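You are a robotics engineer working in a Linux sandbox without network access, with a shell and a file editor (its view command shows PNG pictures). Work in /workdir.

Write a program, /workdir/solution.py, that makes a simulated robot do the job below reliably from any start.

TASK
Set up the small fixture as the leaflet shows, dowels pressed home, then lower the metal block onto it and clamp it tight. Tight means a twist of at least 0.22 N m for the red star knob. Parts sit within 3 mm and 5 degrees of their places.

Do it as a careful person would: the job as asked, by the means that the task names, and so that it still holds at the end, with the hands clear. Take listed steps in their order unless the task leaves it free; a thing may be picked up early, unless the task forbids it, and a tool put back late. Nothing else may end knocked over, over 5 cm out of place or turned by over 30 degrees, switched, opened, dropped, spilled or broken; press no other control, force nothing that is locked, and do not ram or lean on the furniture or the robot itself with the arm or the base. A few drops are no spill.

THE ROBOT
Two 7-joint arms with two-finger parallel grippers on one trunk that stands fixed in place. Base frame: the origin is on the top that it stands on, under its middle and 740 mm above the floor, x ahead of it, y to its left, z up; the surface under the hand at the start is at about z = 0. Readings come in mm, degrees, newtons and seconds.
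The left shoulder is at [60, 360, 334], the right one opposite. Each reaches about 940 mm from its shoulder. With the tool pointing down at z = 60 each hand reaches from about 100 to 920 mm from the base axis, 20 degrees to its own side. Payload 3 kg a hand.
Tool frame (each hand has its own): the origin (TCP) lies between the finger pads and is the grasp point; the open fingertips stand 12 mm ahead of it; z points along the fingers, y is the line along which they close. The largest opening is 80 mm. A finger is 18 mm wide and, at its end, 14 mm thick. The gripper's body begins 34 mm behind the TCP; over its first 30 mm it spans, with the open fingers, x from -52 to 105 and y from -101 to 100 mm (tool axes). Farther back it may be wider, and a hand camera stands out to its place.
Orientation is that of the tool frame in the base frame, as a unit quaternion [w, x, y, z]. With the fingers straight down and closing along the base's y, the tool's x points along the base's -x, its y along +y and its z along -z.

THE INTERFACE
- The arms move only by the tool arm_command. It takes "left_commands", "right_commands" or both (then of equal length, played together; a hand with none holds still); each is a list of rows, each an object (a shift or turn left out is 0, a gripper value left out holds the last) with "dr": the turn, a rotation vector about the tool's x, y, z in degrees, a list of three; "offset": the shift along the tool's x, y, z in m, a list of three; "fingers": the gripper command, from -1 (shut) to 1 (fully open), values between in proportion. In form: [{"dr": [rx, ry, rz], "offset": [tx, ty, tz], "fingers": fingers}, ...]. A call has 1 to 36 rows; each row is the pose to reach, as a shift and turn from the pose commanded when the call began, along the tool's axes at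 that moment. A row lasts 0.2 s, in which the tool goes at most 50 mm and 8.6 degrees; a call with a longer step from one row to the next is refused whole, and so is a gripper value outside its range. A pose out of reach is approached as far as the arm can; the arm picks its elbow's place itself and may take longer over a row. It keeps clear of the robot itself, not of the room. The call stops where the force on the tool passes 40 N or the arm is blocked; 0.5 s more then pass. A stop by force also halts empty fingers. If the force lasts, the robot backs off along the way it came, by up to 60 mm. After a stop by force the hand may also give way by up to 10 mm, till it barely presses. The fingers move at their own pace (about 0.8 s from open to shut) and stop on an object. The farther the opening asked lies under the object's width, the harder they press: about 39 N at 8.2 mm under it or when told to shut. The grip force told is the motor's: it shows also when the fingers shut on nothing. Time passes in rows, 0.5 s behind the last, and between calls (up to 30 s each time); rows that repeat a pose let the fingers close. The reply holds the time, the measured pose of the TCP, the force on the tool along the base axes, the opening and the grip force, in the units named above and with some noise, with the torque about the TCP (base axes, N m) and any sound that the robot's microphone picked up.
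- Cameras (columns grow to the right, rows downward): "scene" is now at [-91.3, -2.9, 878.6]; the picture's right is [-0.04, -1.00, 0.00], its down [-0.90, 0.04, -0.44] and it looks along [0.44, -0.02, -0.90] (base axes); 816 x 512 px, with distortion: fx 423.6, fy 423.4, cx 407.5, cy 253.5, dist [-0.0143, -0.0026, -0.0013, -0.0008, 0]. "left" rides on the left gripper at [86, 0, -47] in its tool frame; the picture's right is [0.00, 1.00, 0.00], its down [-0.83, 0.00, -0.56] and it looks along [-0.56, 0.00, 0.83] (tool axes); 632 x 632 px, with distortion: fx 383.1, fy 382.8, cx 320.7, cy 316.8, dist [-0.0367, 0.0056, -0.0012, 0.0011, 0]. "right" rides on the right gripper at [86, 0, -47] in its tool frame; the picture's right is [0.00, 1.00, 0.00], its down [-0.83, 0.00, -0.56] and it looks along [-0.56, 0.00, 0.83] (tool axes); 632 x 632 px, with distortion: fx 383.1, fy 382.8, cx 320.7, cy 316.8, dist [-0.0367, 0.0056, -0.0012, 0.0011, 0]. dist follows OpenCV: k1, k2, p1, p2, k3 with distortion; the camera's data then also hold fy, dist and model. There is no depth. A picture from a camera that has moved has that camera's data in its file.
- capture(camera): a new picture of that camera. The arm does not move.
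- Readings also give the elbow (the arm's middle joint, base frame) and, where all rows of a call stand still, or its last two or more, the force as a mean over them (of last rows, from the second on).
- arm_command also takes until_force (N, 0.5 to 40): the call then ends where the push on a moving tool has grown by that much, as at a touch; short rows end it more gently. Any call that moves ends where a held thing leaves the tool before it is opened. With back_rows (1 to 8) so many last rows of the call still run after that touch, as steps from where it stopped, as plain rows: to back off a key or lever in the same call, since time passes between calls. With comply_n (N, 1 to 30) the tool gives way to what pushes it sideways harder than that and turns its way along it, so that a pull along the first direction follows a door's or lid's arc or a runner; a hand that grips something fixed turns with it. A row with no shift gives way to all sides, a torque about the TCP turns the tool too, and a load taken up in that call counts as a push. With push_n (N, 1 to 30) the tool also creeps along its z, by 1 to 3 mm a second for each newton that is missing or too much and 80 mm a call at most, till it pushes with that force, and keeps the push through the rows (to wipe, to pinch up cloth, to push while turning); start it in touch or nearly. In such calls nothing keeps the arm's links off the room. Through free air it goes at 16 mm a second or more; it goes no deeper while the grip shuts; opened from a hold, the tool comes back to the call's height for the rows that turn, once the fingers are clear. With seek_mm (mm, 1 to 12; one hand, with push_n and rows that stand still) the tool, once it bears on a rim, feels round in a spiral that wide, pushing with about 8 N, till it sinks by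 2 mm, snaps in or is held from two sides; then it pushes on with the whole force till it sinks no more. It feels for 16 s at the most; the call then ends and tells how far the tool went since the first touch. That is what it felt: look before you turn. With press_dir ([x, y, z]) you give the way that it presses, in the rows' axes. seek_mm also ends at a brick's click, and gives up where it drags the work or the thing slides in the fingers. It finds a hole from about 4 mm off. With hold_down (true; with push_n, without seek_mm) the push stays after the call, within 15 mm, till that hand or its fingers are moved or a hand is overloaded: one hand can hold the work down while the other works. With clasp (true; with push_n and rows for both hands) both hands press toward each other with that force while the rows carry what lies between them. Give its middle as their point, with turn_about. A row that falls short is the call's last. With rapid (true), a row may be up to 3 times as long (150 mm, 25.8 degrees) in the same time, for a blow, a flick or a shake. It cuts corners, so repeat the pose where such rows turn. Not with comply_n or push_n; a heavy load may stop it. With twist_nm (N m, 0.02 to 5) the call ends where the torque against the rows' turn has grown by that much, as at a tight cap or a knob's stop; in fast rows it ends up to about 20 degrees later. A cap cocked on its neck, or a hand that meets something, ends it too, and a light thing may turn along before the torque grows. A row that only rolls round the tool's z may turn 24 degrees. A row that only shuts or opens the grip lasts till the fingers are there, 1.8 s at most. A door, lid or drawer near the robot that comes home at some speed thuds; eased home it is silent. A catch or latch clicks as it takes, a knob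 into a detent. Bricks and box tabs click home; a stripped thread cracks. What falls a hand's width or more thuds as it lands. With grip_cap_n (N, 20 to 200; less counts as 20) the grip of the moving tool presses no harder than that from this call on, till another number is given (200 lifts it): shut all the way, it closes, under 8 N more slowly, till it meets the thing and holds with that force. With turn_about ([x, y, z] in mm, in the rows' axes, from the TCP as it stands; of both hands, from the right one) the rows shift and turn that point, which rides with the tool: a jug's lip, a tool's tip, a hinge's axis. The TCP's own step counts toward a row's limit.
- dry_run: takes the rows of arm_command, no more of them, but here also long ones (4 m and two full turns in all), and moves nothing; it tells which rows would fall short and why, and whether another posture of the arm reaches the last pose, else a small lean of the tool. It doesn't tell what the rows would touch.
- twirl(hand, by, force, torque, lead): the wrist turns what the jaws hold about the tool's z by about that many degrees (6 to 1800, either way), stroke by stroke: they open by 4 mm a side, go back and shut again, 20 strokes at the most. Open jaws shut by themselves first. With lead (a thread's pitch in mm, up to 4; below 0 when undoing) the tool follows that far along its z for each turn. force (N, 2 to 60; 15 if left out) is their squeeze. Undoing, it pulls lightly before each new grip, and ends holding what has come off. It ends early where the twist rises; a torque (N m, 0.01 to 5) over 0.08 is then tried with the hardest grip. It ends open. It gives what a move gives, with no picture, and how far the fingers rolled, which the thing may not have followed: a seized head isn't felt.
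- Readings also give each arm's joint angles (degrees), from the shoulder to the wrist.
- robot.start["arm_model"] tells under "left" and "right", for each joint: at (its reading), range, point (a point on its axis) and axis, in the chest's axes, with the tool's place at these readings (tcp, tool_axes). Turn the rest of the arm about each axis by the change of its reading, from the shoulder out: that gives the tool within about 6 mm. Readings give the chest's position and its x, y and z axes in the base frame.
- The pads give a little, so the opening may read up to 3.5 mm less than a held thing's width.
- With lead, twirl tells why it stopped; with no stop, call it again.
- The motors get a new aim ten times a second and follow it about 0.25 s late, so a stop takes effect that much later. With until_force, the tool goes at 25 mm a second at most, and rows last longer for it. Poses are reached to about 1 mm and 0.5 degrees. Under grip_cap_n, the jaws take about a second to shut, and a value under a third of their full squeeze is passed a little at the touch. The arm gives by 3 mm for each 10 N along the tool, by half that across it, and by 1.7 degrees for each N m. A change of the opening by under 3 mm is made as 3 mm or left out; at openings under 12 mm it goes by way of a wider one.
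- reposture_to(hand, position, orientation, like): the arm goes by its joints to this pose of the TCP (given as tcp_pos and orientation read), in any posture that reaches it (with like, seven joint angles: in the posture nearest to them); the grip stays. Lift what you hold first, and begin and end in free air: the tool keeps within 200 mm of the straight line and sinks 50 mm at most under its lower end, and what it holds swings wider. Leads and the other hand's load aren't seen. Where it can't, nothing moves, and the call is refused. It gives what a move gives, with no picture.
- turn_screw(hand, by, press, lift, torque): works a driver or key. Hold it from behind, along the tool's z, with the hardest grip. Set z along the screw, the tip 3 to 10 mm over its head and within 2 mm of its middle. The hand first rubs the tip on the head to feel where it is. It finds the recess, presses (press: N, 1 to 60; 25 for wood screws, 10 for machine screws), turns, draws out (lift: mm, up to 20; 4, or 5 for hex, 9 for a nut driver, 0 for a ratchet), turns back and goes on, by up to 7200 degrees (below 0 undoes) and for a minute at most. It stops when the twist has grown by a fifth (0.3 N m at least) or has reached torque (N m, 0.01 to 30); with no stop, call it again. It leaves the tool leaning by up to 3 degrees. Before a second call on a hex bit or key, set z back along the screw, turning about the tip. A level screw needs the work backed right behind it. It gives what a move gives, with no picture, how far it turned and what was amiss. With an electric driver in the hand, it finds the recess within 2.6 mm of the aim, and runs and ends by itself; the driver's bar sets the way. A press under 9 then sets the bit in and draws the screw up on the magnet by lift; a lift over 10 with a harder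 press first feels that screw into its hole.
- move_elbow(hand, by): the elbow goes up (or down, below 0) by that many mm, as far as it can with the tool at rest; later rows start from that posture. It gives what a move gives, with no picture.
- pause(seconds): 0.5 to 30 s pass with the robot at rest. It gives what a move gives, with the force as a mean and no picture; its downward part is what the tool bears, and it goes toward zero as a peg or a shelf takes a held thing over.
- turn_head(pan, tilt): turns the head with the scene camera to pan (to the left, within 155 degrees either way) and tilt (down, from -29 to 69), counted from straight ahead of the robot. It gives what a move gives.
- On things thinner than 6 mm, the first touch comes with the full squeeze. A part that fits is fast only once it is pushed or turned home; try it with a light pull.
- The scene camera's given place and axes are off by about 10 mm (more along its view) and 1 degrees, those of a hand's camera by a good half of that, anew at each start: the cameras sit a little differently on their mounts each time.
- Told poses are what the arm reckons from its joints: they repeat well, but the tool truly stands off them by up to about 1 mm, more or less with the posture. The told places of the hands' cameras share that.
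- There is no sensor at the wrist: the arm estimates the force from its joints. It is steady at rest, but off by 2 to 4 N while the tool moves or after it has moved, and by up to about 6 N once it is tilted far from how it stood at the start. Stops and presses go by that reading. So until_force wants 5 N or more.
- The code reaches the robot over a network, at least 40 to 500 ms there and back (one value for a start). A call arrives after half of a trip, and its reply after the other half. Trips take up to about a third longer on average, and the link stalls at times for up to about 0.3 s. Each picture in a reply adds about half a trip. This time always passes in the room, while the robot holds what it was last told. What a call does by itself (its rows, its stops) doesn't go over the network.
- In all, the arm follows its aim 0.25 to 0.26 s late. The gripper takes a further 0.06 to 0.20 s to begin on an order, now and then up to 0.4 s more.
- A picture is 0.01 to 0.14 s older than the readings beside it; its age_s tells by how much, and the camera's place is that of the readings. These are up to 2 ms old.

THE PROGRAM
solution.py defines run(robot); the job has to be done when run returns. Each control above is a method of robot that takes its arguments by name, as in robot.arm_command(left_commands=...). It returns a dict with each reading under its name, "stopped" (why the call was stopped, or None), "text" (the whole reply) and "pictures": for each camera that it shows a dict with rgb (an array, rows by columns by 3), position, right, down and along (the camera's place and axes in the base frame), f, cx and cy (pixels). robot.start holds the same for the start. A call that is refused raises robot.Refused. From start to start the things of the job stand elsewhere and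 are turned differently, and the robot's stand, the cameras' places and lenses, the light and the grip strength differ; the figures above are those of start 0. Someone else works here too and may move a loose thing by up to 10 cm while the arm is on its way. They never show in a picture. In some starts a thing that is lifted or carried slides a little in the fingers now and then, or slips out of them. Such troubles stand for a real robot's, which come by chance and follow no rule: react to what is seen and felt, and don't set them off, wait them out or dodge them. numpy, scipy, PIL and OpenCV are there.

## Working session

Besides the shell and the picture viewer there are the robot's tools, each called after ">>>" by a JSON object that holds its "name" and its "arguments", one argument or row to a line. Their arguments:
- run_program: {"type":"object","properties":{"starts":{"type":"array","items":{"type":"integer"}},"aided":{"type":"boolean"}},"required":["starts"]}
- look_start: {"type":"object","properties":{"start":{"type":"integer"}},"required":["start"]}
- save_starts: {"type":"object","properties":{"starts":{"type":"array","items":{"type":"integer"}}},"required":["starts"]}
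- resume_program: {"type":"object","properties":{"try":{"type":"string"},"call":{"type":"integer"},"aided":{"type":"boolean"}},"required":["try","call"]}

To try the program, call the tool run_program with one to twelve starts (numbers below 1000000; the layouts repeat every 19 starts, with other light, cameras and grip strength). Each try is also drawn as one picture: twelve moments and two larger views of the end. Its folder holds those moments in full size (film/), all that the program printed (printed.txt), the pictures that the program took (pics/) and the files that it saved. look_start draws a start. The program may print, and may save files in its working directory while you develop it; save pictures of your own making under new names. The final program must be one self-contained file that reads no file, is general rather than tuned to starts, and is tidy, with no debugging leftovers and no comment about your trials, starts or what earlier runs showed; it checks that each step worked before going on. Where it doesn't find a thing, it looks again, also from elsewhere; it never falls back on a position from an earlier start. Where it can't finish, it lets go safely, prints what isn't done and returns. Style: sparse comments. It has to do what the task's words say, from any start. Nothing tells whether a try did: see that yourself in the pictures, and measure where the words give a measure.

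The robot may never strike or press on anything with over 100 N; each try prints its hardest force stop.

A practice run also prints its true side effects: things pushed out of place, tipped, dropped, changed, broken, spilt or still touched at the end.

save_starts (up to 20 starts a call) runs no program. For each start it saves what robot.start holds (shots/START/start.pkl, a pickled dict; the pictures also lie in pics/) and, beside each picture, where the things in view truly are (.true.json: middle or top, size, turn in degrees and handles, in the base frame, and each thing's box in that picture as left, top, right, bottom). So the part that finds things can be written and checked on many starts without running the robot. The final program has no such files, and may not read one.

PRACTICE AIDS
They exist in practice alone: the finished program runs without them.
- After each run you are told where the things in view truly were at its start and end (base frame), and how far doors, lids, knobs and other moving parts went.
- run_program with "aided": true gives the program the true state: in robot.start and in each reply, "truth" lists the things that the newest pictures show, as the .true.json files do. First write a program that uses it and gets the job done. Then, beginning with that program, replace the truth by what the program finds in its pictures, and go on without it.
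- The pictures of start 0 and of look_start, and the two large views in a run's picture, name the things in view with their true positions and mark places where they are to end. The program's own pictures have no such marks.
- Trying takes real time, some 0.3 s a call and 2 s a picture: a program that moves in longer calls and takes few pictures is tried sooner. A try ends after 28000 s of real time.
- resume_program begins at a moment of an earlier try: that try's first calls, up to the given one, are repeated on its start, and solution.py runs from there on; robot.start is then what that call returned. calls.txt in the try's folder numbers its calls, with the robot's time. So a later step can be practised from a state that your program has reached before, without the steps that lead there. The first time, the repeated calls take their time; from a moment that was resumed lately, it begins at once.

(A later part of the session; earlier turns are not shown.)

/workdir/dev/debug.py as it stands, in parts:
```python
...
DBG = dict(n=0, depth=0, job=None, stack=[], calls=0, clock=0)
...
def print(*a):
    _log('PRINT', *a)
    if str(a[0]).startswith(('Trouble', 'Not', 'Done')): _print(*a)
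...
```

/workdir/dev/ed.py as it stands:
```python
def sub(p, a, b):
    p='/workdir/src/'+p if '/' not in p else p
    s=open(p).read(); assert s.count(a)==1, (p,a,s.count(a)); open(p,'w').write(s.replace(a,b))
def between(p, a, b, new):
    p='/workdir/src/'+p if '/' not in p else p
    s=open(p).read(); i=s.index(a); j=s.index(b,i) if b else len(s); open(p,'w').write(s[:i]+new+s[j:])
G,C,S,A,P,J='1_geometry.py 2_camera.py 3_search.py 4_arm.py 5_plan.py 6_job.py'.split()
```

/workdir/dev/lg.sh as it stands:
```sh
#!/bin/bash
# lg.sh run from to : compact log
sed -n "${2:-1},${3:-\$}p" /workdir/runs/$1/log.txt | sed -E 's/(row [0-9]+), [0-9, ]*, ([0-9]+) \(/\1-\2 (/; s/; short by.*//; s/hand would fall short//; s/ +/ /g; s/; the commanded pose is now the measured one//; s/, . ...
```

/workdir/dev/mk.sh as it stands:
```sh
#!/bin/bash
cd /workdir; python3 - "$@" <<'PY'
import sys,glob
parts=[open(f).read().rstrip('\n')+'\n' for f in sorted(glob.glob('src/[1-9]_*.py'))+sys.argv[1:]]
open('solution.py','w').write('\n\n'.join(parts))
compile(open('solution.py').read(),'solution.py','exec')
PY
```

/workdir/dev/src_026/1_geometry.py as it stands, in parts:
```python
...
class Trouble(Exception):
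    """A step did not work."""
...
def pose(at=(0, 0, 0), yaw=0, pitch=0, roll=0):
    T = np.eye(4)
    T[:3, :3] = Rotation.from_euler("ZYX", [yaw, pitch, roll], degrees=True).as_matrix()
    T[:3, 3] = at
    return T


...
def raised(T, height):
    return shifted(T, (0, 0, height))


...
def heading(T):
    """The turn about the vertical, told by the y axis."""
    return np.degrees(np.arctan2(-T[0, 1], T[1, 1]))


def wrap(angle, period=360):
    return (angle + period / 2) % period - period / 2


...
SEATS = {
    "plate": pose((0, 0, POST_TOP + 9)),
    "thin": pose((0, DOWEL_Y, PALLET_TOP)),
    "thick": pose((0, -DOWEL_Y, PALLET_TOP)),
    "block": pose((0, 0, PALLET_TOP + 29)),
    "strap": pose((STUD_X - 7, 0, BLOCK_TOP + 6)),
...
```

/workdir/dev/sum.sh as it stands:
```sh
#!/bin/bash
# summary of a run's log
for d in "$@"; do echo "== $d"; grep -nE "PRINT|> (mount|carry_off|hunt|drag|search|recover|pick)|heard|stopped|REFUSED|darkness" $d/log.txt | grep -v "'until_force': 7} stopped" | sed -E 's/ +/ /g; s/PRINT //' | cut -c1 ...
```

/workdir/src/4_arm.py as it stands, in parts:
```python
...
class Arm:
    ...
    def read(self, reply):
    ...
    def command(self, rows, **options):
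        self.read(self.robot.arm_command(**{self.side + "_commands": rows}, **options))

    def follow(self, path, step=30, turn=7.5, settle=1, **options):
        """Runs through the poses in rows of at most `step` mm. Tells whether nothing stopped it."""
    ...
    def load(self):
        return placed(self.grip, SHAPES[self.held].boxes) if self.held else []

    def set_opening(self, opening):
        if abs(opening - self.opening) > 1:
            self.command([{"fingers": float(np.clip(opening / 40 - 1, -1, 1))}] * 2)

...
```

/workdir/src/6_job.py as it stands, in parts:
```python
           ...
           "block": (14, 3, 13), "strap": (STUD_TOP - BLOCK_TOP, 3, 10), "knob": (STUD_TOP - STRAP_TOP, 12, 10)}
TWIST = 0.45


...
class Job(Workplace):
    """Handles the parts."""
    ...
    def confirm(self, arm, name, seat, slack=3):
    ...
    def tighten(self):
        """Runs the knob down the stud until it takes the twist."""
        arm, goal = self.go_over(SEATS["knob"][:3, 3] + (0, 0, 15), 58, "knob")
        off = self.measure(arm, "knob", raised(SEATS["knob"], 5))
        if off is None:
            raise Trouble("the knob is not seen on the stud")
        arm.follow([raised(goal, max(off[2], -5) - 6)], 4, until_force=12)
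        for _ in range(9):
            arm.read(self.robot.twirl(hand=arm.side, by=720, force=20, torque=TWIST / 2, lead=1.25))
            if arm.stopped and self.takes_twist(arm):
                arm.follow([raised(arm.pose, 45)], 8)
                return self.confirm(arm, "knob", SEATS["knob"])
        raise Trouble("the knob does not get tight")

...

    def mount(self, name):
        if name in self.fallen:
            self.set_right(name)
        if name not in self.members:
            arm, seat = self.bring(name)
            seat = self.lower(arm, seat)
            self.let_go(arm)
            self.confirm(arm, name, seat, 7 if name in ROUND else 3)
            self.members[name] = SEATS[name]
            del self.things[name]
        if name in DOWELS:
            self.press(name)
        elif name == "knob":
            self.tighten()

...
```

```bash
cd /workdir && for s in 1 25; do grep -n -B14 "no longer" runs/027_start$s/log.txt | cut -c1-170; done; W=130 dev/sum.sh runs/027_start34 runs/027_start2 | grep -v "TOUCH\|watch\|short\|check"
```

```text
344-     #282 t582 arm_co r [ 451.6 -536.8  375.1] f [ 1.  -1.1 -0.3] o 33.6 q [-27 -21   3 134  -2  69 -53]  
345-     #283 t584 arm_co r [ 429.2 -618.1  400.2] f [-1.  -0.2  1.3] o 33.6 q [-36 -19   1 129   0  70 -35]  
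346-     pic 042 scene #284 ([602.0, -300.0, 12.0], 88.0, 0)
347-     = []
348-    #286 t587 arm_co r [ 429.2 -618.   400.2] f [-1.  -0.2  1.3] o 80.1 q [-36 -19   1 129   0  70 -35]  
349-    #288 t594 arm_co r [ 563.1 -357.7  124.1] f [-0.2 -1.5  1.5] o 80.1 q [-30  15  23 139  78  36  42]  
350-    pic 043 right #289 ([602.0, -300.0, 12.0], 88.0, 0)
351-    <[ 601.7 -301.2   11.5] y-2.9>
352-   > pick right knob <[ 601.7 -301.2   11.5] y105.1>
353-    #292 t599 arm_co r [ 563.1 -357.7  124.1] f [-0.2 -1.6  1.6] o 53.9 q [-30  15  23 139  78  36  42]  
354-    #294 t605 arm_co r [ 588.3 -320.9  187.2] f [-0.5 -2.6  0.1] o 53.9 q [-15  16  22 119 -13  61 -14]  
355-    #295 t609 arm_co r [ 601.3 -301.1   65.4] f [-0.6 -2.4  0.7] o 53.9 q [-27  31  31 126 -31  30 -77]  
356-    pic 044 right #296 ([561.0, -264.0, 12.0], 90.0, 0)
357-    fit knob [ 2.1 -1.8 -0. ] [ 0. -0. -0.] q 0.13 at [ 603.8 -303.    11.5]
358: PRINT Trouble: the knob is no longer where it was
137-     pic 020 scene #131 ([298.0, 193.0, 6.0], -25.0, 90)
138-     = []
139-    #133 t250 arm_co l [428.4 617.5 400.6] f [ 0.6 -1.3 -0.5] o 80.0 q [-32 -20  -2 129  -1  70 -34]  
140-    #135 t257 arm_co l [326.8 173.3 133.1] f [-1.3  0.1 -0.8] o 80.0 q [ -2   1  36 149   1  60   3]  
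141-    pic 021 left #136 ([298.0, 193.0, 6.0], -25.0, 90)
142-    <[298.8 194.2   6. ] y60.6>
143-   #138 t265 arm_co l [428.8 617.7 399.8] f [-0.4 -0.8 -1. ] o 80.0 q [-32 -19  -3 129  -1  70 -34]  
144-   dry_run: right hand would fall short: row 29, 30, 31, 32, 33, 34 (row 29: the arm would meet the other arm; short by 185.0 mm and 14.0 degrees; another posture of 
145-   > pick right thin <[298.8 194.2   6. ] y60.6>
146-    #143 t270 arm_co r [ 429.  -618.1  399.7] f [ 0.5 -1.2 -0.7] o 28.0 q [-34 -19   0 129   0  71 -35]  
147-    #145 t278 arm_co r [ 405.1 -103.2  215.3] f [-1.9 -0.2  0.4] o 28.0 q [  15   -8   18  146   20   48 -121]  
148-    #146 t284 arm_co r [302.2 199.8  66. ] f [-0.9 -0.3 -0.5] o 28.0 q [  43   48   28   91  -19   69 -163]  
149-    pic 022 right #147 ([222.0, 226.0, 6.0], -34.0, 90)
150-    fit thin [-0.1  2.8 -0. ] [0.5 0.  0. ] q 0.19 at [298.7 197.    6. ]
151: PRINT Trouble: the thin is no longer where it was
== runs/027_start34
35: > mount plate
46: > pick left plate <[294.4 336.1 9. ] y5.2>
71: #74 t144 arm_co l [325.2 32.9 66.5] f [-1.2 -0.5 -3.4] o 55.9 q [ 19 34 40 124 -41 75 -1] {'until_force': 10} stopped in row 1
80: > mount thin
92: > pick left thin <[397.4 384.7 6. ] y67.7>
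144: #129 t255 arm_co r [324.1 82.3 94.1] f [ 0.5 -1.6 21.4] o 0.0 q [ 19 24 37 133 -30 30 -40] heard: snap
148: > mount thick
164: > carry_off thick generator
165: > pick left thick <[226.7 80. 8. ] y93.8>
180: #165 t363 arm_co l [385.9 399.3 39.4] f [ 0.9 -0.3 -1.2] o 0.0 q [-30 12 19 159 -43 20 -16] stopped in row 27 (left hand): th
181: Trouble: the left arm was stopped on its way: stopped in row 27 (left hand): the held thing left the tool; the commanded pose
182: > recover thick
186: > mount thick
193: > hunt thick [392.2 375.1 8. ] list
202: best False <[387. 365.1 8. ] y-12.2> [-100. -0. 0.] q 0.66
203: best True <[387.2 365. 8.2] y-12.2> [-99.8 -5.1 4. ] q 0.65
216: > pick left thick <[392.2 365.4 8. ] y-11.7>
231: #207 t449 arm_co l [411. 219.6 81.9] f [ 0.1 1.4 -1.7] o 0.0 q [-35 11 51 158 -34 19 -53] stopped in row 17 (left hand): the 
232: Trouble: the left arm was stopped on its way: stopped in row 17 (left hand): the held thing left the tool; the commanded pose
233: > recover thick
237: > mount thick
246: > hunt thick [217.7 392. 10. ] list
259: best False None False q 0.00
260: best True None False q 0.00
262: > hunt thick [318.9 476. 10. ] list
270: best False None False q 0.00
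271: best True None False q 0.00
273: > hunt thick [392.2 365.4 8. ] list
282: best False <[390.7 363.4 10.3] y168.6> [-100. 0. 0.4] q 0.01
283: best True None False q 0.00
285: > hunt thick [388.7 84.6 9.8] list
294: best False <[403. 67. 8.] y168.9> [-100. -0. -0.] q 0.33
295: best True <[401.4 72.2 10.2] y-154.4> [-93.5 3.3 35.2] q 0.33
297: > hunt thick [389.4 14.6 9.7] list
311: best False <[406.3 32.6 8. ] y-59.2> [-100. 0. -0.] q 0.33
312: best True <[403. 35.4 11.4] y153.3> [-95.1 -2.1 30.8] q 0.35
314: > hunt thick [454. 50.2 9.6] list
324: best False <[429.2 49.5 16.6] y-0.1> [-100. 0. -0.] q 0.41
325: best True <[427.8 50.6 14.2] y-176.6> [-94.8 -1.2 31.9] q 0.41
327: > hunt thick [324. 48.9 9.9] list
341: best False <[330.5 17.5 71.1] y-1.1> [10.8 6.3 99.2] q 0.33
342: best True <[302.8 56.4 24.8] y0.5> [-75.8 -0.3 65.2] q 0.32
344: > search thick
363: > hunt thick [443.3 262.6 8. ] list
371: best False <[440.6 256.2 8. ] y89.0> [-100. -0. -0.] q 0.55
372: best True <[440.3 255.8 8.4] y93.2> [-95.2 -1.3 30.5] q 0.50
387: > carry_off thick generator
389: > drag thick
392: #395 t933 arm_co l [444.1 265.1 29.8] f [-1. 0.4 0.3] o 0.0 q [ -8 22 19 145 -24 32 2] {'until_force': 6} stopped in row 15 (
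405: > carry_off thick generator
406: > pick left thick <[450.2 303.3 8. ] y90.6>
421: #424 t995 arm_co l [474.2 383.3 51. ] f [-0.6 0.8 -1.1] o 0.0 q [ -16 16 10 152 -12 13 -121] stopped in row 14 (left hand): t
422: Trouble: the left arm was stopped on its way: stopped in row 14 (left hand): the held thing left the tool; the commanded pose
423: > recover thick
427: > mount thick
434: > hunt thick [479.2 384.2 8. ] list
443: best False <[471.1 376.2 8. ] y135.9> [-100. -0. -0.] q 0.57
444: best True None False q 0.00
457: > pick left thick <[476. 375.2 8. ] y136.2>
472: #466 t1080 arm_co l [471.8 327.6 118.5] f [ 0.4 0.1 -1.7] o 0.0 q [-13 4 15 151 37 31 56] stopped in row 12 (left hand): the 
473: Trouble: the left arm was stopped on its way: stopped in row 12 (left hand): the held thing left the tool; the commanded pose
474: > recover thick
478: > mount thick
485: > hunt thick [466.6 342.7 8. ] list
494: best False <[468.9 337.7 8. ] y-84.7> [-100. -0. 0.] q 0.71
495: best True <[467.8 340.2 14.5] y-152.8> [-11.2 8.2 99. ] q 0.37
507: > pick left thick <[473.3 337.2 8. ] y94.0>
534: #514 t1181 arm_co l [327.6 10. 87.2] f [-0.6 0.8 -0.3] o 14.7 q [ 25 36 35 115 -28 83 -177] {'until_force': 8} stopped in row
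561: #538 t1236 arm_co r [324.6 15.3 93.9] f [ 0. -2.3 22. ] o 0.0 q [ 32 13 20 145 -13 22 -176] heard: snap
564: > mount block
577: > pick left block <[179.9 -50.1 28.9] y151.8>
604: #571 t1317 arm_co l [325.4 31.4 114.6] f [-0.4 1.9 -4.8] o 55.9 q [ 25 24 35 126 -32 76 -8] {'until_force': 13} stopped in ro
613: > mount strap
625: > pick right strap <[ 262.3 -259.4 5.9] y-158.6>
660: > mount knob
673: > pick left knob <[ 431.6 -174.9 11.5] y-10.2>
699: #637 t1465 arm_co l [387.5 50. 160.3] f [-1.5 2. -1. ] o 38.4 q [ 10 2 33 146 -1 33 44] {'until_force': 10} stopped in row 14
720: #654 t1665 twirl r [386.4 49.8 154.7] f [2.7 0. 0.7] o 58.4 q [ 34 13 17 132 -6 37 65] {'by': 720, 'force': 20, 'torque': 0.2
736: twists [-1. -2. -1.] [13. 25. 18. 0. 33. 27. 24. 45. 36. 49. 57.]
747: Done: the block is clamped.
== runs/027_start2
34: > mount plate
45: > pick left plate <[245.5 259. 9.1] y131.9>
60: #68 t118 arm_co l [310. 214.1 114.9] f [ 0.6 -0.4 0. ] o 0.0 q [-10 2 27 156 29 59 18] stopped in row 6 (left hand): the held 
61: Trouble: the left arm was stopped on its way: stopped in row 6 (left hand): the held thing left the tool; the commanded pose i
62: > recover plate
66: > mount plate
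73: > hunt plate [279. 224.4 9. ] list
86: best False <[277.9 225.6 8.9] y120.2> [ -0.9 0.2 100. ] q 0.94
99: > pick left plate <[279.1 226.7 9.3] y120.6>
133: > mount thin
145: > pick left thin <[301.9 420.8 6. ] y-4.5>
170: #152 t287 arm_co l [327.9 93.5 87.7] f [-1.4 0. -1.1] o 10.3 q [ 6 10 23 156 91 45 -160] {'until_force': 8} stopped in row 9 
198: #177 t336 arm_co r [323.3 81.4 94. ] f [ 1.8 -1.1 18.9] o 0.0 q [ 18 24 38 134 -31 29 -39] heard: snap
202: > mount thick
217: > carry_off thick generator
218: > pick right thick <[167. 52.5 8. ] y-3.0>
234: #213 t433 arm_co r [159.9 79.9 15.4] f [-0.7 -0.1 0.4] o 29.1 q [ 31 37 42 133 -47 40 19] {'until_force': 8} stopped in row 1
250: > pick right thick <[157.8 82.1 8. ] y29.2>
298: #263 t529 arm_co r [324. 14.3 94.6] f [ 0. 1.5 16.4] o 0.0 q [ -1 21 51 144 -37 27 -159] heard: snap
303: > mount block
319: > pick right block <[146.3 -58.3 29. ] y-89.5>
354: > mount strap
370: > carry_off strap generator
382: > pick right strap <[ 178.1 -254. 6. ] y153.3>
398: #348 t688 arm_co r [ 489.5 -344.8 16.6] f [-0.6 1.6 -2.1] o 23.8 q [ -25 26 27 146 -137 39 -24] {'until_force': 8} stopped in
413: > pick right strap <[ 518.4 -360.6 6. ] y-26.0>
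448: > mount knob
469: > pick left knob <[ 404.1 -249.7 11.5] y-15.9>
496: #422 t839 arm_co l [386. 50.1 160. ] f [-2. -0.9 -0.4] o 38.4 q [-46 40 87 143 -56 50 -97] {'until_force': 10} stopped in row
526: #448 t1047 twirl r [386.2 49.9 151.9] f [1.5 0. 0.4] o 58.3 q [ 36 12 15 133 -6 35 67] {'by': 720, 'force': 20, 'torque': 0.2
553: twists [-1. -2. -1.] [16. 17. 23. 29. 46. 24. 25. 34. 52. 45. 26. 15. 47. 59. 24. 30. 25. 6. 19. 46. 60. 48.]
564: Done: the block is clamped.
```

```bash
cd /workdir && for f in dev/exp4.py dev/exp5.py dev/exp6.py; do echo "== $f"; head -50 $f; done; ls runs | tr '\n' ' '; ls runs/027_start28 | grep -v pkl; grep -h "twists" runs/02*/log.txt | cut -c1-200
```

```text
== dev/exp4.py
import re, pickle
def run(robot):
    job = Job(robot)
    for a in job.arms: job.park(a)
    arm = job.arms[0]
    out = []
    for centre, bearings, r0 in (((60, -360), (15, 45, 75), 350), ((0, 0), (-60, -25, 0, 40), 260), ((60, 360), (-90, -45, 0), 400)):
        for b in bearings:
            u = np.array([np.cos(np.radians(b)), np.sin(np.radians(b)), 0])
            for pitch in (0, 40):
                for yaw in range(0, 360, 45):
                    line_ = [tool(np.r_[centre, 18] + u * r, yaw, pitch) for r in np.linspace(r0, r0 - 250, 26)]
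                    there = arm.chain.sweep(arm.pose, raised(line_[0], 150))
                    there = [there[round(k)] for k in np.linspace(0, len(there) - 1, 11)[1:]]
                    try: text = robot.dry_run(left_commands=arm.rows(there + line_))['text'].split('\n')[0]
                    except robot.Refused as e: text = 'refused ' + str(e)
                    out.append((centre, b, pitch, yaw, line_, text))
    pickle.dump((out, robot.start['arm_model'], robot.start['chest position']), open('scan.pkl', 'wb'))
== dev/exp5.py
# drop experiment: mounts the first k parts, then drops the others around their seats
def _work5(self):
    rng = np.random.default_rng(int(abs(self.robot.start['left_tcp_pos'][0]) * 10))
    self.survey()
    for arm in self.arms: self.calibrate(arm)
    k = int(round(abs(self.robot.start['right_tcp_pos'][0]) * 10)) % 4
    k = (0, 1, 3, 4)[k]
    print('Done stage', k)
    for name in STEPS[:k]:
        for attempt in range(3):
            try: self.mount(name); break
            except Trouble as t: print('trouble', t); self.recover()
    for name in [n for n in ('thin', 'knob', 'thick', 'strap', 'plate', 'block') if n not in self.members]:
        DBG['part'] = name
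        try:
            arm, seat = self.bring(name)
            a, r = rng.uniform(90, 270), rng.uniform(20, 110)
            goal = shifted(raised(arm.fixture @ seat, ENTRIES[name][0] + 25) @ inv(arm.grip), pose(yaw=a)[:3, 0] * r)
            while self.room(arm).gap(goal, arm.opening, arm.load()) < 15: goal = raised(goal, 10)
            self.travel(arm, goal)
        except Trouble as t:
            print('trouble', t)
            if not any(a.held for a in self.arms): self.recover(); continue
        arm.set_opening(arm.opening + 12); arm.held = None
        arm.follow([raised(arm.pose, 60)], 10)
        DBG['stack'].append('drop-' + name)
        for a in self.arms: self.park(a)
        self.scene()
        F = self.things['fixture']
        for yaw, pitch in ((0, 10), (70, 0), (-70, 0), (180, 30)):
            try: self.look_at(apply(F, (10, 0, 30)), (), (pitch, pitch + 15), [yaw, yaw + 15, yaw - 15], 290, without=['fixture'])
            except Trouble as t: print('trouble', t)
        DBG['stack'].pop()
        del self.things[name]
        FACES.pop(name)
Job.work = _work5
== dev/exp6.py
def _work6(self):
    d = pickle.load(open('/workdir/runs/021_start13/019_r_pick.pkl', 'rb'))
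    self.things, self.members = d['things'], d['members']
    arm = self.arms[1]
    print('Done', arm.joints, arm.chain.solve([arm.pose])[0], arm.chain.polar(arm.pose), arm.chain.polar(arm.home))
    path = self.room(arm).route(arm.pose, arm.home, arm.opening)
    q, play, _ = arm.chain.solve(path)
    for T, qq in zip(path, q):
        arm.follow([T], settle=0)
        print('Done', T[:3, 3], arm.joints.round(), qq.round())
Job.work = _work6
002_start1 003_start0 004_start0 005_start0 005_start2 006_start0 007_start8 008_start8 009_start8 010_start1 011_start8 012_start8 013_start8 014_start8 015_start0 015_start1 015_start2 015_start3 016_start1 017_start0 018_start1 018_start2 018_start3 018_start4 018_start5 018_start6 019_start3 020_start10 020_start11 020_start3 020_start6 020_start7 020_start9 021_start12 021_start13 021_start14 021_start15 021_start16 021_start17 021_start18 021_start3 022_start13 023_start13 023_start14 023_start15 023_start16 023_start17 023_start18 023_start2 024_start13 024_start14 024_start15 024_start17 024_start18 024_start2 025_start1 025_start12 025_start15 025_start17 025_start2 025_start8 026_start2 027_start1 027_start2 027_start25 027_start28 027_start30 027_start31 027_start32 027_start34 calls.txt
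film
film.png
log.txt
pics
printed.txt
solution.py
state_block_225.st
state_knob_292.st
state_plate_46.st
state_strap_261.st
state_thick_171.st
state_thin_81.st
   PRINT twists [-9. -8. -8.] [15. 23. 27. 15. 25. 33. 42. 33. 42. 61.]
   PRINT twists [-24. -23. -22.] [26.  6. -3. 27. 16. -0. -1. 49. 51. 79.]
   PRINT twists [17. 16. 16.] [-7. 18. 12. 27. 48. 30. 38. 28. 18. 31. 37. 29. 25. 14. -5.  1. 17. 42. 49. 45.]
   PRINT twists [14. 12. 12.] [20. 26. 12. 33. 55. 21. 39. 13. 47. 39. 64.]
   PRINT twists [-1. -2. -1.] [ 5. 18. 34. 33. 47. 36. 34. 56. 55.]
   PRINT twists [-15. -15. -15.] [19. 32. 10. 26. 31. 32. 32. 81.]
   PRINT twists [-15. -15. -14.] [17. 20. 35. 32. 30. 34. 40. 53. 40. 41. 44. 38. 45. 60.]
   PRINT twists [24. 23. 25.] [ 9. 16. 15. 20.  4. -2. -6. -1. 25. -5. 13. 20. 28. 17. 40. 40. 35. 56. 61.]
   PRINT twists [-6. -6. -6.] [30. 28. 33. 55. 50.]
   PRINT twists [-13. -13. -12.] [15.  6. 21. 20. 16. 34. 50. 16. 26. 15. 41. 51. 50.]
   PRINT twists [1. 1. 0.] [18. 25. -6.  0. 14. 44. 40. 58.]
   PRINT twists [1. 0. 1.] [17.  5. 14. 14. -3. 61. 20. 48. 62. 39.]
   PRINT twists [-4. -3. -3.] [ 9. 23. 16. 20. 27. 32.  9. 14. 21. 29. -5.  1. 24. 23. 23. 31.  7. 30. 66. 73.]
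   PRINT twists [-2. -2. -2.] [ 7. 33. 26. 40. 32. 50. 10. 46. 66. 45.]
   PRINT twists [-1. -2. -1.] [16. 17. 23. 29. 46. 24. 25. 34. 52. 45. 26. 15. 47. 59. 24. 30. 25.  6. 19. 46. 60. 48.]
   PRINT twists [-21. -20. -21.] [16. 19. 19. 25. 29. 50. 51. 53.]
   PRINT twists [-8. -8. -8.] [ 7. 28. 24. 25. 15. 16. 16. 20. 28. 30. 23. 19. 32. 18. 13. 10.  0. 46. 35. 40. 61.]
   PRINT twists [-3. -4. -4.] [10. 26. 22.  4. 17. 24. 46. 49. 53.]
   PRINT twists [12. 14. 13.] [ 7. 25.  0.  0. -3. 12. -1. 19. 20. 43. 42. 59.]
   PRINT twists [4. 5. 5.] [15. 19. 20. 33. 34. 31. 42. 36. 35. 47. 56.]
   PRINT twists [-1. -2. -1.] [13. 25. 18.  0. 33. 27. 24. 45. 36. 49. 57.]
```

```bash
cd /workdir && grep -n "twirl" runs/027_start28/calls.txt | cut -c1-200; sed -n 1,3p runs/027_start28/calls.txt | cut -c1-200; cat > dev/exp8.py <<'E'
def _work8(self):
    r = self.robot
    arm = self.arms[1]
    def knob():
        rep = r.capture(camera='right')
        return [(t['yaw'], t['centre'][2]) for t in rep.get('truth') or [] if 'knob' in t['name']]
    def series(tag, step, n, look=False, limit=9):
        arm.read(r.pause(seconds=0.5)); m0, h0 = arm.moment[2], heading(arm.pose)
        for k in range(n):
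            arm.command([{"dr": [0, 0, step]}] * 4)
            m = arm.moment[2] - m0
            _print(tag, k, 'm %.2f' % m, 'lag %.2f' % (step * (k + 1) + wrap(heading(arm.pose) - h0)), 'o', arm.opening, knob() if look else '', 'heard' in arm.text and arm.text.split('heard')[1][:30])
            if arm.stopped or abs(m) > limit: break
    start = arm.pose
    _print(arm.text)
    series('free+', 2, 14); arm.follow([start])
    series('free-', -2, 8); arm.follow([start])
    arm.set_opening(0); _print(knob())
    series('grip+', 2, 45, True, 1.3)
    arm.set_opening(58); _print(knob(), arm.moment)
Job.work = _work8
E
dev/mk.sh dev/debug.py dev/exp8.py
```

```text
354:354 749.8 s twirl
355:355 804.0 s twirl
356:356 857.8 s twirl
357:357 871.1 s twirl
1 1.4 s arm_command
2 2.9 s arm_command
3 3.1 s dry_run
```

>>> {"name": "resume_program", "arguments": {
  "try": "027_start28",
  "call": 357,
  "aided": true
}}

```text
start 28: the program ran to its end; ended at 991 s after 121 calls; force stops 1, the hardest at 41 N; side effects: none; picture: runs/028_start28/film.png
truly, at the start (base frame, mm): pallet plate middle [124.0, 135.0, 9.0], turned -158.0 degrees; metal block middle [124.0, -136.0, 29.0], turned 171.0 degrees; clamp strap middle [445.0, -322.0, 6.0], turned -162.0 degrees; thin dowel middle [442.0, 173.0, 6.0], turned 157.0 degrees; thick dowel middle [287.0, 338.0, 8.0], turned 83.0 degrees; red star knob middle [264.0, -212.0, 12.0], turned 113.0 degrees; leaflet middle [604.0, 91.0, 133.0], turned -86.0 degrees; dowel holder middle [415.0, 270.0, 8.0], turned -90.0 degrees
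truly, at the end (base frame, mm): pallet plate middle [325.0, 50.0, 59.0], turned -90.0 degrees; metal block middle [325.0, 50.0, 97.0], turned -90.0 degrees; clamp strap middle [380.0, 50.0, 132.0], turned -90.0 degrees; red star knob middle [387.0, 50.0, 150.0], turned 15.0 degrees; leaflet middle [604.0, 91.0, 133.0], turned -86.0 degrees; dowel holder middle [415.0, 270.0, 8.0], turned -90.0 degrees
ag 0.17 o 58.0  False
[(43.0, 150.0)]
grip+ 0 m 0.16 lag 0.62 o 37.9 [(42.0, 150.0)] False
grip+ 1 m 0.18 lag 0.43 o 37.9 [(40.0, 150.0)] False
grip+ 2 m 0.10 lag 0.70 o 37.9 [(38.0, 150.0)] False
grip+ 3 m 0.13 lag 0.49 o 37.9 [(36.0, 150.0)] False
grip+ 4 m 0.03 lag 0.76 o 37.9 [(35.0, 150.0)] False
grip+ 5 m 0.16 lag 0.54 o 37.9 [(33.0, 150.0)] False
grip+ 6 m 0.23 lag 0.45 o 37.9 [(32.0, 150.0)] False
grip+ 7 m 0.24 lag 0.56 o 37.9 [(32.0, 150.0)] False
grip+ 8 m 0.22 lag 0.44 o 37.8 [(31.0, 150.0)] False
grip+ 9 m 0.14 lag 0.67 o 37.6 [(31.0, 150.0)] False
grip+ 10 m 0.07 lag 0.67 o 37.6 [(30.0, 150.0)] False
grip+ 11 m -0.01 lag 0.38 o 37.4 [(30.0, 150.0)] False
grip+ 12 m 0.03 lag 0.35 o 37.0 [(30.0, 150.0)] False
grip+ 13 m -0.07 lag -0.07 o 36.8 [(30.0, 150.0)] False
grip+ 14 m -0.03 lag 0.33 o 36.4 [(30.0, 150.0)] False
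grip+ 15 m 0.00 lag 0.27 o 36.3 [(30.0, 150.0)] False
grip+ 16 m 0.18 lag 0.52 o 36.1 [(29.0, 150.0)] False
grip+ 17 m 0.15 lag 0.82 o 36.1 [(28.0, 150.0)] False
grip+ 18 m 0.02 lag 0.71 o 36.1 [(26.0, 150.0)] False
grip+ 19 m 0.26 lag 0.82 o 36.1 [(24.0, 150.0)] False
grip+ 20 m 0.21 lag 0.92 o 36.1 [(23.0, 150.0)] False
grip+ 21 m 0.45 lag 1.13 o 36.4 [(22.0, 150.0)] False
grip+ 22 m 0.42 lag 1.08 o 36.6 [(21.0, 150.0)] False
grip+ 23 m 0.27 lag 1.23 o 36.8 [(21.0, 150.0)] False
grip+ 24 m 0.38 lag 1.13 o 37.0 [(20.0, 150.0)] False
grip+ 25 m 0.43 lag 1.18 o 37.0 [(20.0, 150.0)] False
grip+ 26 m 0.20 lag 0.92 o 37.4 [(19.0, 150.0)] False
grip+ 27 m 0.24 lag 1.01 o 37.4 [(19.0, 150.0)] False
grip+ 28 m 0.26 lag 0.95 o 37.5 [(19.0, 150.0)] False
grip+ 29 m 0.37 lag 0.63 o 37.6 [(18.0, 150.0)] False
grip+ 30 m 0.20 lag 0.66 o 37.6 [(18.0, 150.0)] False
grip+ 31 m 0.23 lag 0.69 o 37.6 [(18.0, 150.0)] False
grip+ 32 m 0.00 lag 0.74 o 37.6 [(18.0, 150.0)] False
grip+ 33 m 0.08 lag 0.45 o 37.5 [(18.0, 150.0)] False
grip+ 34 m 0.10 lag 0.25 o 37.4 [(18.0, 150.0)] False
grip+ 35 m 0.00 lag 0.54 o 37.0 [(18.0, 150.0)] False
grip+ 36 m -0.27 lag 0.27 o 36.9 [(18.0, 150.0)] False
grip+ 37 m -0.32 lag -0.00 o 36.6 [(18.0, 150.0)] False
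grip+ 38 m -0.23 lag 0.05 o 36.3 [(18.0, 150.0)] False
grip+ 39 m -0.02 lag 0.76 o 36.1 [(18.0, 150.0)] False
grip+ 40 m 0.36 lag 1.13 o 36.1 [(17.0, 150.0)] False
grip+ 41 m 0.25 lag 1.43 o 36.1 [(17.0, 150.0)] False
grip+ 42 m 0.20 lag 1.16 o 36.3 [(16.0, 150.0)] False
grip+ 43 m 0.29 lag 1.30 o 36.6 [(15.0, 150.0)] False
grip+ 44 m 0.39 lag 1.02 o 36.8 [(15.0, 150.0)] False
[(15.0, 150.0)] [-0.1  0.2 -0.1]
```

```bash
cd /workdir && head -45 runs/028_start28/printed.txt | cut -c1-200
```

```text
clock: 871.1
left_tcp_pos: [428.8, 617.9, 399.9]
left_orientation: [0.001, 0.001, 1.0, 0.0]
left_contact_force: [-0.2, -1.0, 0.6]
left_mean force: [-0.16, -1.05, 0.64]
left_moment: [0.15, -0.09, -0.08]
left_gripper_width: 48.4
left_gripper_force: 0.0
left_joint angles: [-34.9, -19.5, 0.0, 129.3, 0.0, 70.1, -35.1]
left_elbow: [37.2, 344.1, 659.0]
right_tcp_pos: [387.1, 49.8, 155.8]
right_orientation: [-0.006, 0.086, 0.996, 0.004]
right_contact_force: [1.8, -0.7, -0.1]
right_mean force: [1.73, -0.64, -0.04]
right_moment: [-0.13, 0.08, -0.08]
right_gripper_width: 58.0
right_gripper_force: 0.0
right_joint angles: [33.9, 12.3, 17.1, 132.5, -4.7, 35.8, 64.4]
right_elbow: [166.1, -258.9, 625.8]
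chest position: [-0.0, -0.1, 334.0]
chest axes: [[1.0, 0.0, 0.0], [0.0, 1.0, 0.0], [0.0, 0.0, 1.0]]
head pan, tilt: [-8.1, 68.4]
stops so far: 1, the hardest at 41 N
fingers rolled: 2.0
strokes: 2
stopped: the twist at the wrist rose to the torque asked for
free+ 0 m 0.08 lag 0.05 o 58.0  False
free+ 1 m 0.13 lag 0.32 o 58.0  False
free+ 2 m 0.03 lag -0.00 o 58.0  False
free+ 3 m 0.03 lag 0.04 o 58.0  False
free+ 4 m 0.12 lag 0.17 o 58.0  False
free+ 5 m 0.15 lag 0.19 o 58.0  False
free+ 6 m 0.04 lag -0.03 o 58.0  False
free+ 7 m 0.03 lag -0.26 o 58.0  False
free+ 8 m -0.08 lag -0.15 o 58.0  False
free+ 9 m -0.09 lag 0.07 o 58.0  False
free+ 10 m 0.01 lag 0.08 o 58.0  False
free+ 11 m 0.04 lag 0.27 o 58.0  False
free+ 12 m -0.01 lag 0.13 o 58.0  False
free+ 13 m 0.07 lag 0.31 o 58.0  False
free- 0 m 0.02 lag 0.19 o 58.0  False
free- 1 m 0.06 lag -0.21 o 58.0  False
free- 2 m 0.06 lag 0.20 o 58.0  False
free- 3 m 0.06 lag 0.04 o 58.0  False
free- 4 m 0.07 lag -0.13 o 58.0  False
```

```bash
cd /workdir && cat > dev/exp8.py <<'E'
def _work8(self):
    r = self.robot
    arm = self.arms[1]
    def knob():
        rep = r.capture(camera='right')
        return [(t['yaw'], t['centre'][2]) for t in rep.get('truth') or [] if 'knob' in t['name']]
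    def tail(): return ' | '.join(l for l in arm.text.split('\n') if not l.startswith(('left_', 'right_', 'chest', 'head', 'clock')))
    _print(knob())
    for tq in (0.3, 0.3, 0.4, 0.4, 0.5, 0.5, 0.7, 0.7, 1.0, 1.5):
        arm.read(r.twirl(hand='right', by=120, force=20, torque=tq, lead=1.25))
        _print(tq, knob(), arm.pose[:3, 3], tail())
Job.work = _work8
E
dev/mk.sh dev/debug.py dev/exp8.py
```

```text
(no output)
```

>>> {"name": "resume_program", "arguments": {
  "try": "027_start28",
  "call": 357,
  "aided": true
}}

```text
start 28: the program ran to its end; ended at 972 s after 21 calls; force stops 0; side effects: none; picture: runs/029_start28/film.png
truly, at the start (base frame, mm): pallet plate middle [124.0, 135.0, 9.0], turned -158.0 degrees; metal block middle [124.0, -136.0, 29.0], turned 171.0 degrees; clamp strap middle [445.0, -322.0, 6.0], turned -162.0 degrees; thin dowel middle [442.0, 173.0, 6.0], turned 157.0 degrees; thick dowel middle [287.0, 338.0, 8.0], turned 83.0 degrees; red star knob middle [264.0, -212.0, 12.0], turned 113.0 degrees; leaflet middle [604.0, 91.0, 133.0], turned -86.0 degrees; dowel holder middle [415.0, 270.0, 8.0], turned -90.0 degrees
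truly, at the end (base frame, mm): pallet plate middle [325.0, 50.0, 59.0], turned -90.0 degrees; metal block middle [325.0, 50.0, 97.0], turned -90.0 degrees; clamp strap middle [380.0, 50.0, 132.0], turned -90.0 degrees; red star knob middle [387.0, 50.0, 150.0], turned 26.0 degrees; leaflet middle [604.0, 91.0, 133.0], turned -86.0 degrees; dowel holder middle [415.0, 270.0, 8.0], turned -90.0 degrees
[(43.0, 150.0)]
0.3 [(38.0, 150.0)] [387.1  50.  155.5] stops so far: 1, the hardest at 41 N | fingers rolled: 1.0 | strokes: 2 | stopped: the twist at the wrist rose to the torque asked for
0.3 [(34.0, 150.0)] [386.9  49.9 155.2] stops so far: 1, the hardest at 41 N | fingers rolled: 1.0 | strokes: 2 | stopped: the twist at the wrist rose to the torque asked for
0.4 [(32.0, 150.0)] [387.3  49.6 155.3] stops so far: 1, the hardest at 41 N | fingers rolled: 19.0 | strokes: 2 | stopped: the twist at the wrist rose to the torque asked for
0.4 [(26.0, 150.0)] [383.5  48.3 156.1] stops so far: 1, the hardest at 41 N | fingers rolled: 52.0 | strokes: 2 | stopped: the twist at the wrist rose to the torque asked for
0.5 [(26.0, 150.0)] [361.   60.3 151.8] stops so far: 1, the hardest at 41 N | fingers rolled: 60.0 | strokes: 1 | stopped: the grip shut on nothing
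0.5 [(26.0, 150.0)] [361.   60.3 151.8] stops so far: 1, the hardest at 41 N | fingers rolled: 0.0 | strokes: 0 | stopped: the jaws are shut, and hold nothing
0.7 [(26.0, 150.0)] [361.   60.3 151.8] stops so far: 1, the hardest at 41 N | fingers rolled: 0.0 | strokes: 0 | stopped: the jaws are shut, and hold nothing
0.7 [(26.0, 150.0)] [361.   60.3 151.8] stops so far: 1, the hardest at 41 N | fingers rolled: 0.0 | strokes: 0 | stopped: the jaws are shut, and hold nothing
1.0 [(26.0, 150.0)] [361.   60.3 151.8] stops so far: 1, the hardest at 41 N | fingers rolled: 0.0 | strokes: 0 | stopped: the jaws are shut, and hold nothing
1.5 [(26.0, 150.0)] [361.   60.3 151.8] stops so far: 1, the hardest at 41 N | fingers rolled: 0.0 | strokes: 0 | stopped: the jaws are shut, and hold nothing
```

```bash
cd /workdir && PYTHONPATH=dev python3 - <<'E'
from ed import *
sub(J,'TWIST = 0.45\n','TWIST = 0.22\n')
between(J,'''        for _ in range(9):
            arm.read(self.robot.twirl''','    def mount(self, name):','''        for _ in range(10):
            self.centre(arm, goal)
            arm.read(self.robot.twirl(hand=arm.side, by=720, force=20, torque=TWIST, lead=1.25))
            if arm.stopped and self.takes_twist(arm, goal, 1.6 * TWIST):
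                # The reading is rough, so turn on until the twist is ample or the pads have ridden over a lobe.
                self.takes_twist(arm, goal, 3 * TWIST)
                arm.follow([raised(arm.pose, 45)], 8)
                return self.confirm(arm, "knob", SEATS["knob"])
        raise Trouble("the knob does not get tight")

    @staticmethod
    def centre(arm, goal):
        """Opens the jaws and sets them evenly round the knob."""
        arm.set_opening(58)
        for _ in range(2):
            arm.follow([raised(goal, arm.pose[2, 3] - goal[2, 3])])

    def takes_twist(self, arm, goal, mark):
        """Grips the knob and turns it on in small steps. Tells whether the twist rose to the mark."""
        self.centre(arm, goal)
        arm.read(self.robot.pause(seconds=1))
        rest, twists = arm.moment[2], [0, 0, 0]
        arm.set_opening(0)
        while len(twists) < 30 and np.mean(twists[-3:]) < mark and not arm.stopped:
            arm.command([{"dr": [0, 0, 2]}] * 4)
            twists.append(arm.moment[2] - rest)
        print("twists", round(rest * 100), np.round(np.array(twists[3:]) * 100))
        self.centre(arm, goal)
        return np.mean(twists[-3:]) >= mark

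''')
E
cat > dev/exp8.py <<'E'
def _work8(self):
    r = self.robot
    st = pickle.load(open(open('/workdir/dev/resume.txt').read().strip(), 'rb'))
    self.things, self.members, self.scene_shift = st['things'], st['members'], st['scene_shift']
    for a, (m, f) in zip(self.arms, st['arms']): a.mount, a.fixture = m, f
    self.members['knob'] = SEATS['knob']; del self.things['knob']; DBG['part'] = 'knob'
    tt = self.takes_twist
    def t2(arm, goal, mark):
        r.capture(camera=arm.side); out = tt(arm, goal, mark); r.capture(camera=arm.side); return out
    self.takes_twist = t2
    for arm in self.arms:
        if arm.pose[2, 3] < 200: arm.follow([raised(arm.pose, 45)], 8)
    self.tighten()
Job.work = _work8
E
ls runs/027_start28/state_knob* > dev/resume.txt; sed -i 's|^|/workdir/|' dev/resume.txt; cat dev/resume.txt; dev/mk.sh dev/debug.py dev/exp8.py
```

```text
/workdir/runs/027_start28/state_knob_292.st
```

>>> {"name": "resume_program", "arguments": {
  "try": "027_start28",
  "call": 357,
  "aided": true
}}

```text
start 28: the program ran to its end; ended at 933 s after 41 calls; force stops 0; side effects: none; picture: runs/030_start28/film.png
truly, at the start (base frame, mm): pallet plate middle [124.0, 135.0, 9.0], turned -158.0 degrees; metal block middle [124.0, -136.0, 29.0], turned 171.0 degrees; clamp strap middle [445.0, -322.0, 6.0], turned -162.0 degrees; thin dowel middle [442.0, 173.0, 6.0], turned 157.0 degrees; thick dowel middle [287.0, 338.0, 8.0], turned 83.0 degrees; red star knob middle [264.0, -212.0, 12.0], turned 113.0 degrees; leaflet middle [604.0, 91.0, 133.0], turned -86.0 degrees; dowel holder middle [415.0, 270.0, 8.0], turned -90.0 degrees
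truly, at the end (base frame, mm): pallet plate middle [325.0, 50.0, 59.0], turned -90.0 degrees; metal block middle [325.0, 50.0, 97.0], turned -90.0 degrees; clamp strap middle [380.0, 50.0, 132.0], turned -90.0 degrees; red star knob middle [387.0, 50.0, 150.0], turned 22.0 degrees; leaflet middle [604.0, 91.0, 133.0], turned -86.0 degrees; dowel holder middle [415.0, 270.0, 8.0], turned -90.0 degrees
```

```bash
cd /workdir && W=170 dev/lg.sh 030_start28 1 80
```

```text
#1 t873 r [386.8 49.6 200.9] f [ 0.4 -1.2 1.3] o 58.0 q [ 33 7 18 132 -2 42 62] 
> tighten
#4 t876 r [388.6 49.7 189.6] f [ 2.3 -0.5 1. ] o 58.0 q [ 33 8 18 132 -4 40 54] 
pic 001 right #5 ([387.0, 50.0, 150.0], 43.0, 0)
PRINT check knob [-1. 0.6 -3.7] 0.4 0.92
#6 t879 r [388.4 49. 154.4] f [ 1.9 -0.5 0.1] o 58.0 q [ 33 13 18 132 -6 36 56] {'until_force': 12} 
#7 t880 r [388.3 48.9 154.4] f [ 1.6 -0.5 0.4] o 58.0 q [ 34 12 18 133 -7 36 56] 
#8 t881 r [388.2 50. 154.4] f [ 1.6 -0.4 0.3] o 58.0 q [ 34 13 18 132 -7 36 56] 
#9 t894 twirl r [388. 49.9 154.2] f [ 0. -0.4 0. ] o 57.4 q [ 34 13 18 132 -6 36 56] {'by': 720, 'force': 20, 'torque': 0.22, 'lead': 1.25} fingers rolled: 1.0 | strokes:
pic 002 right #10 ([387.0, 50.0, 150.0], 35.0, 0)
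#11 t895 r [388. 49.9 154.2] f [ 0.3 -0.6 0.2] o 57.4 q [ 34 13 18 132 -6 36 56] 
#12 t896 r [388.8 48.9 154. ] f [-0.8 -0.2 -0.1] o 57.4 q [ 34 13 17 132 -7 36 56] 
#13 t898 pause r [388.8 48.9 154. ] f [-0.8 -0.1 0. ] o 57.4 q [ 34 13 17 132 -7 36 56] {'seconds': 1} 
#14 t899 r [388.9 49.8 154.1] f [ 0.7 4.5 -0.2] o 36.8 q [ 34 13 17 132 -7 35 56] 
#15 t901 r [388.9 49.8 154.2] f [ 1.1 3.8 -0.2] o 36.6 q [ 34 13 17 132 -7 35 58] 
#16 t902 r [388.8 49.7 154.2] f [ 1.8 4.8 -0.2] o 36.4 q [ 34 13 17 132 -7 35 60] 
#17 t904 r [388.8 49.7 154.1] f [ 1.7 4.9 -0.4] o 36.4 q [ 34 13 17 132 -7 36 61] 
#18 t905 r [388.7 49.7 154.1] f [-0.8 1. 2.9] o 36.4 q [ 35 13 16 132 -7 35 63] 
PRINT twists 0 [19. 35. 37. 37.]
#19 t906 r [388.7 48.4 154. ] f [-0.9 0.2 1.2] o 57.4 q [ 34 12 16 133 -6 36 63] 
#20 t908 r [388.8 49.1 153.8] f [0.9 0.4 0.8] o 57.4 q [ 34 13 18 132 -7 36 56] 
#21 t909 r [387.8 49.2 153.8] f [ 0.5 -0.2 0.7] o 57.4 q [ 34 13 18 132 -6 36 56] 
pic 003 right #22 ([387.0, 50.0, 150.0], 29.0, 0)
pic 004 right #23 ([387.0, 50.0, 150.0], 29.0, 0)
#24 t910 r [387.9 49.2 153.7] f [ 0.5 -0.3 0.7] o 57.4 q [ 34 13 18 132 -6 36 56] 
#25 t911 r [388.7 50. 154.2] f [ 0.6 -0.9 0.7] o 57.4 q [ 33 13 18 132 -6 36 56] 
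#26 t913 pause r [388.7 50. 154.1] f [ 0.6 -0.9 0.7] o 57.4 q [ 33 13 18 132 -6 36 56] {'seconds': 1} 
#27 t915 r [388.7 49.8 154.1] f [ 0.8 -0.7 1.4] o 37.5 q [ 33 13 18 132 -6 36 56] 
#28 t916 r [389. 49.7 154.1] f [ 1.9 -1.1 1.4] o 37.4 q [ 34 13 17 132 -6 36 57] 
#29 t918 r [389.6 49.6 153.9] f [ 4.4 -2.6 0.5] o 36.9 q [ 34 13 17 132 -6 36 59] 
#30 t919 r [389.7 49.6 153.9] f [ 4.9 -1.2 1.2] o 36.8 q [ 34 13 17 132 -6 36 61] 
#31 t921 r [389.3 49.6 154. ] f [ 3.4 -3.5 3.1] o 36.4 q [ 34 13 16 132 -6 36 63] 
#32 t922 r [389.3 49.5 154. ] f [ 5.5 -2.2 3.2] o 36.4 q [ 34 13 16 132 -6 36 64] 
#33 t924 r [389.3 49.5 154. ] f [ 5.1 -2.6 0.6] o 36.4 q [ 35 13 16 132 -6 36 66] 
#34 t925 r [389.2 49.4 153.9] f [ 2.6 -1.7 2.8] o 36.6 q [ 35 13 16 132 -6 36 68] 
#35 t927 r [389.2 49.3 153.9] f [ 1. -1.9 0.4] o 36.6 q [ 35 13 16 132 -5 36 70] 
PRINT twists -8 [ 0. 31. 28. 33. 36. 71. 50. 82.]
#36 t928 r [389.2 49.3 153.8] f [ 0.5 -0.9 0.1] o 57.6 q [ 35 13 16 132 -5 36 70] 
#37 t930 r [388.3 49.5 154.6] f [ 0.3 -0.4 -0.7] o 57.6 q [ 34 13 17 132 -6 36 57] 
#38 t931 r [388.2 49.5 154.4] f [ 0. -0.9 -0.5] o 57.6 q [ 34 13 18 132 -6 36 56] 
pic 005 right #39 ([387.0, 50.0, 150.0], 22.0, 0)
#40 t933 r [388.1 49.7 198.8] f [ 0.2 -0.2 1.4] o 57.6 q [ 33 7 18 131 -4 42 54] 
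> confirm right knob <[ 62. 0. 149.5] y-0.0>
pic 006 right #41 ([387.0, 50.0, 150.0], 22.0, 0)
PRINT check knob [-1.2 0.6 1.5] 0.5 1.0
```

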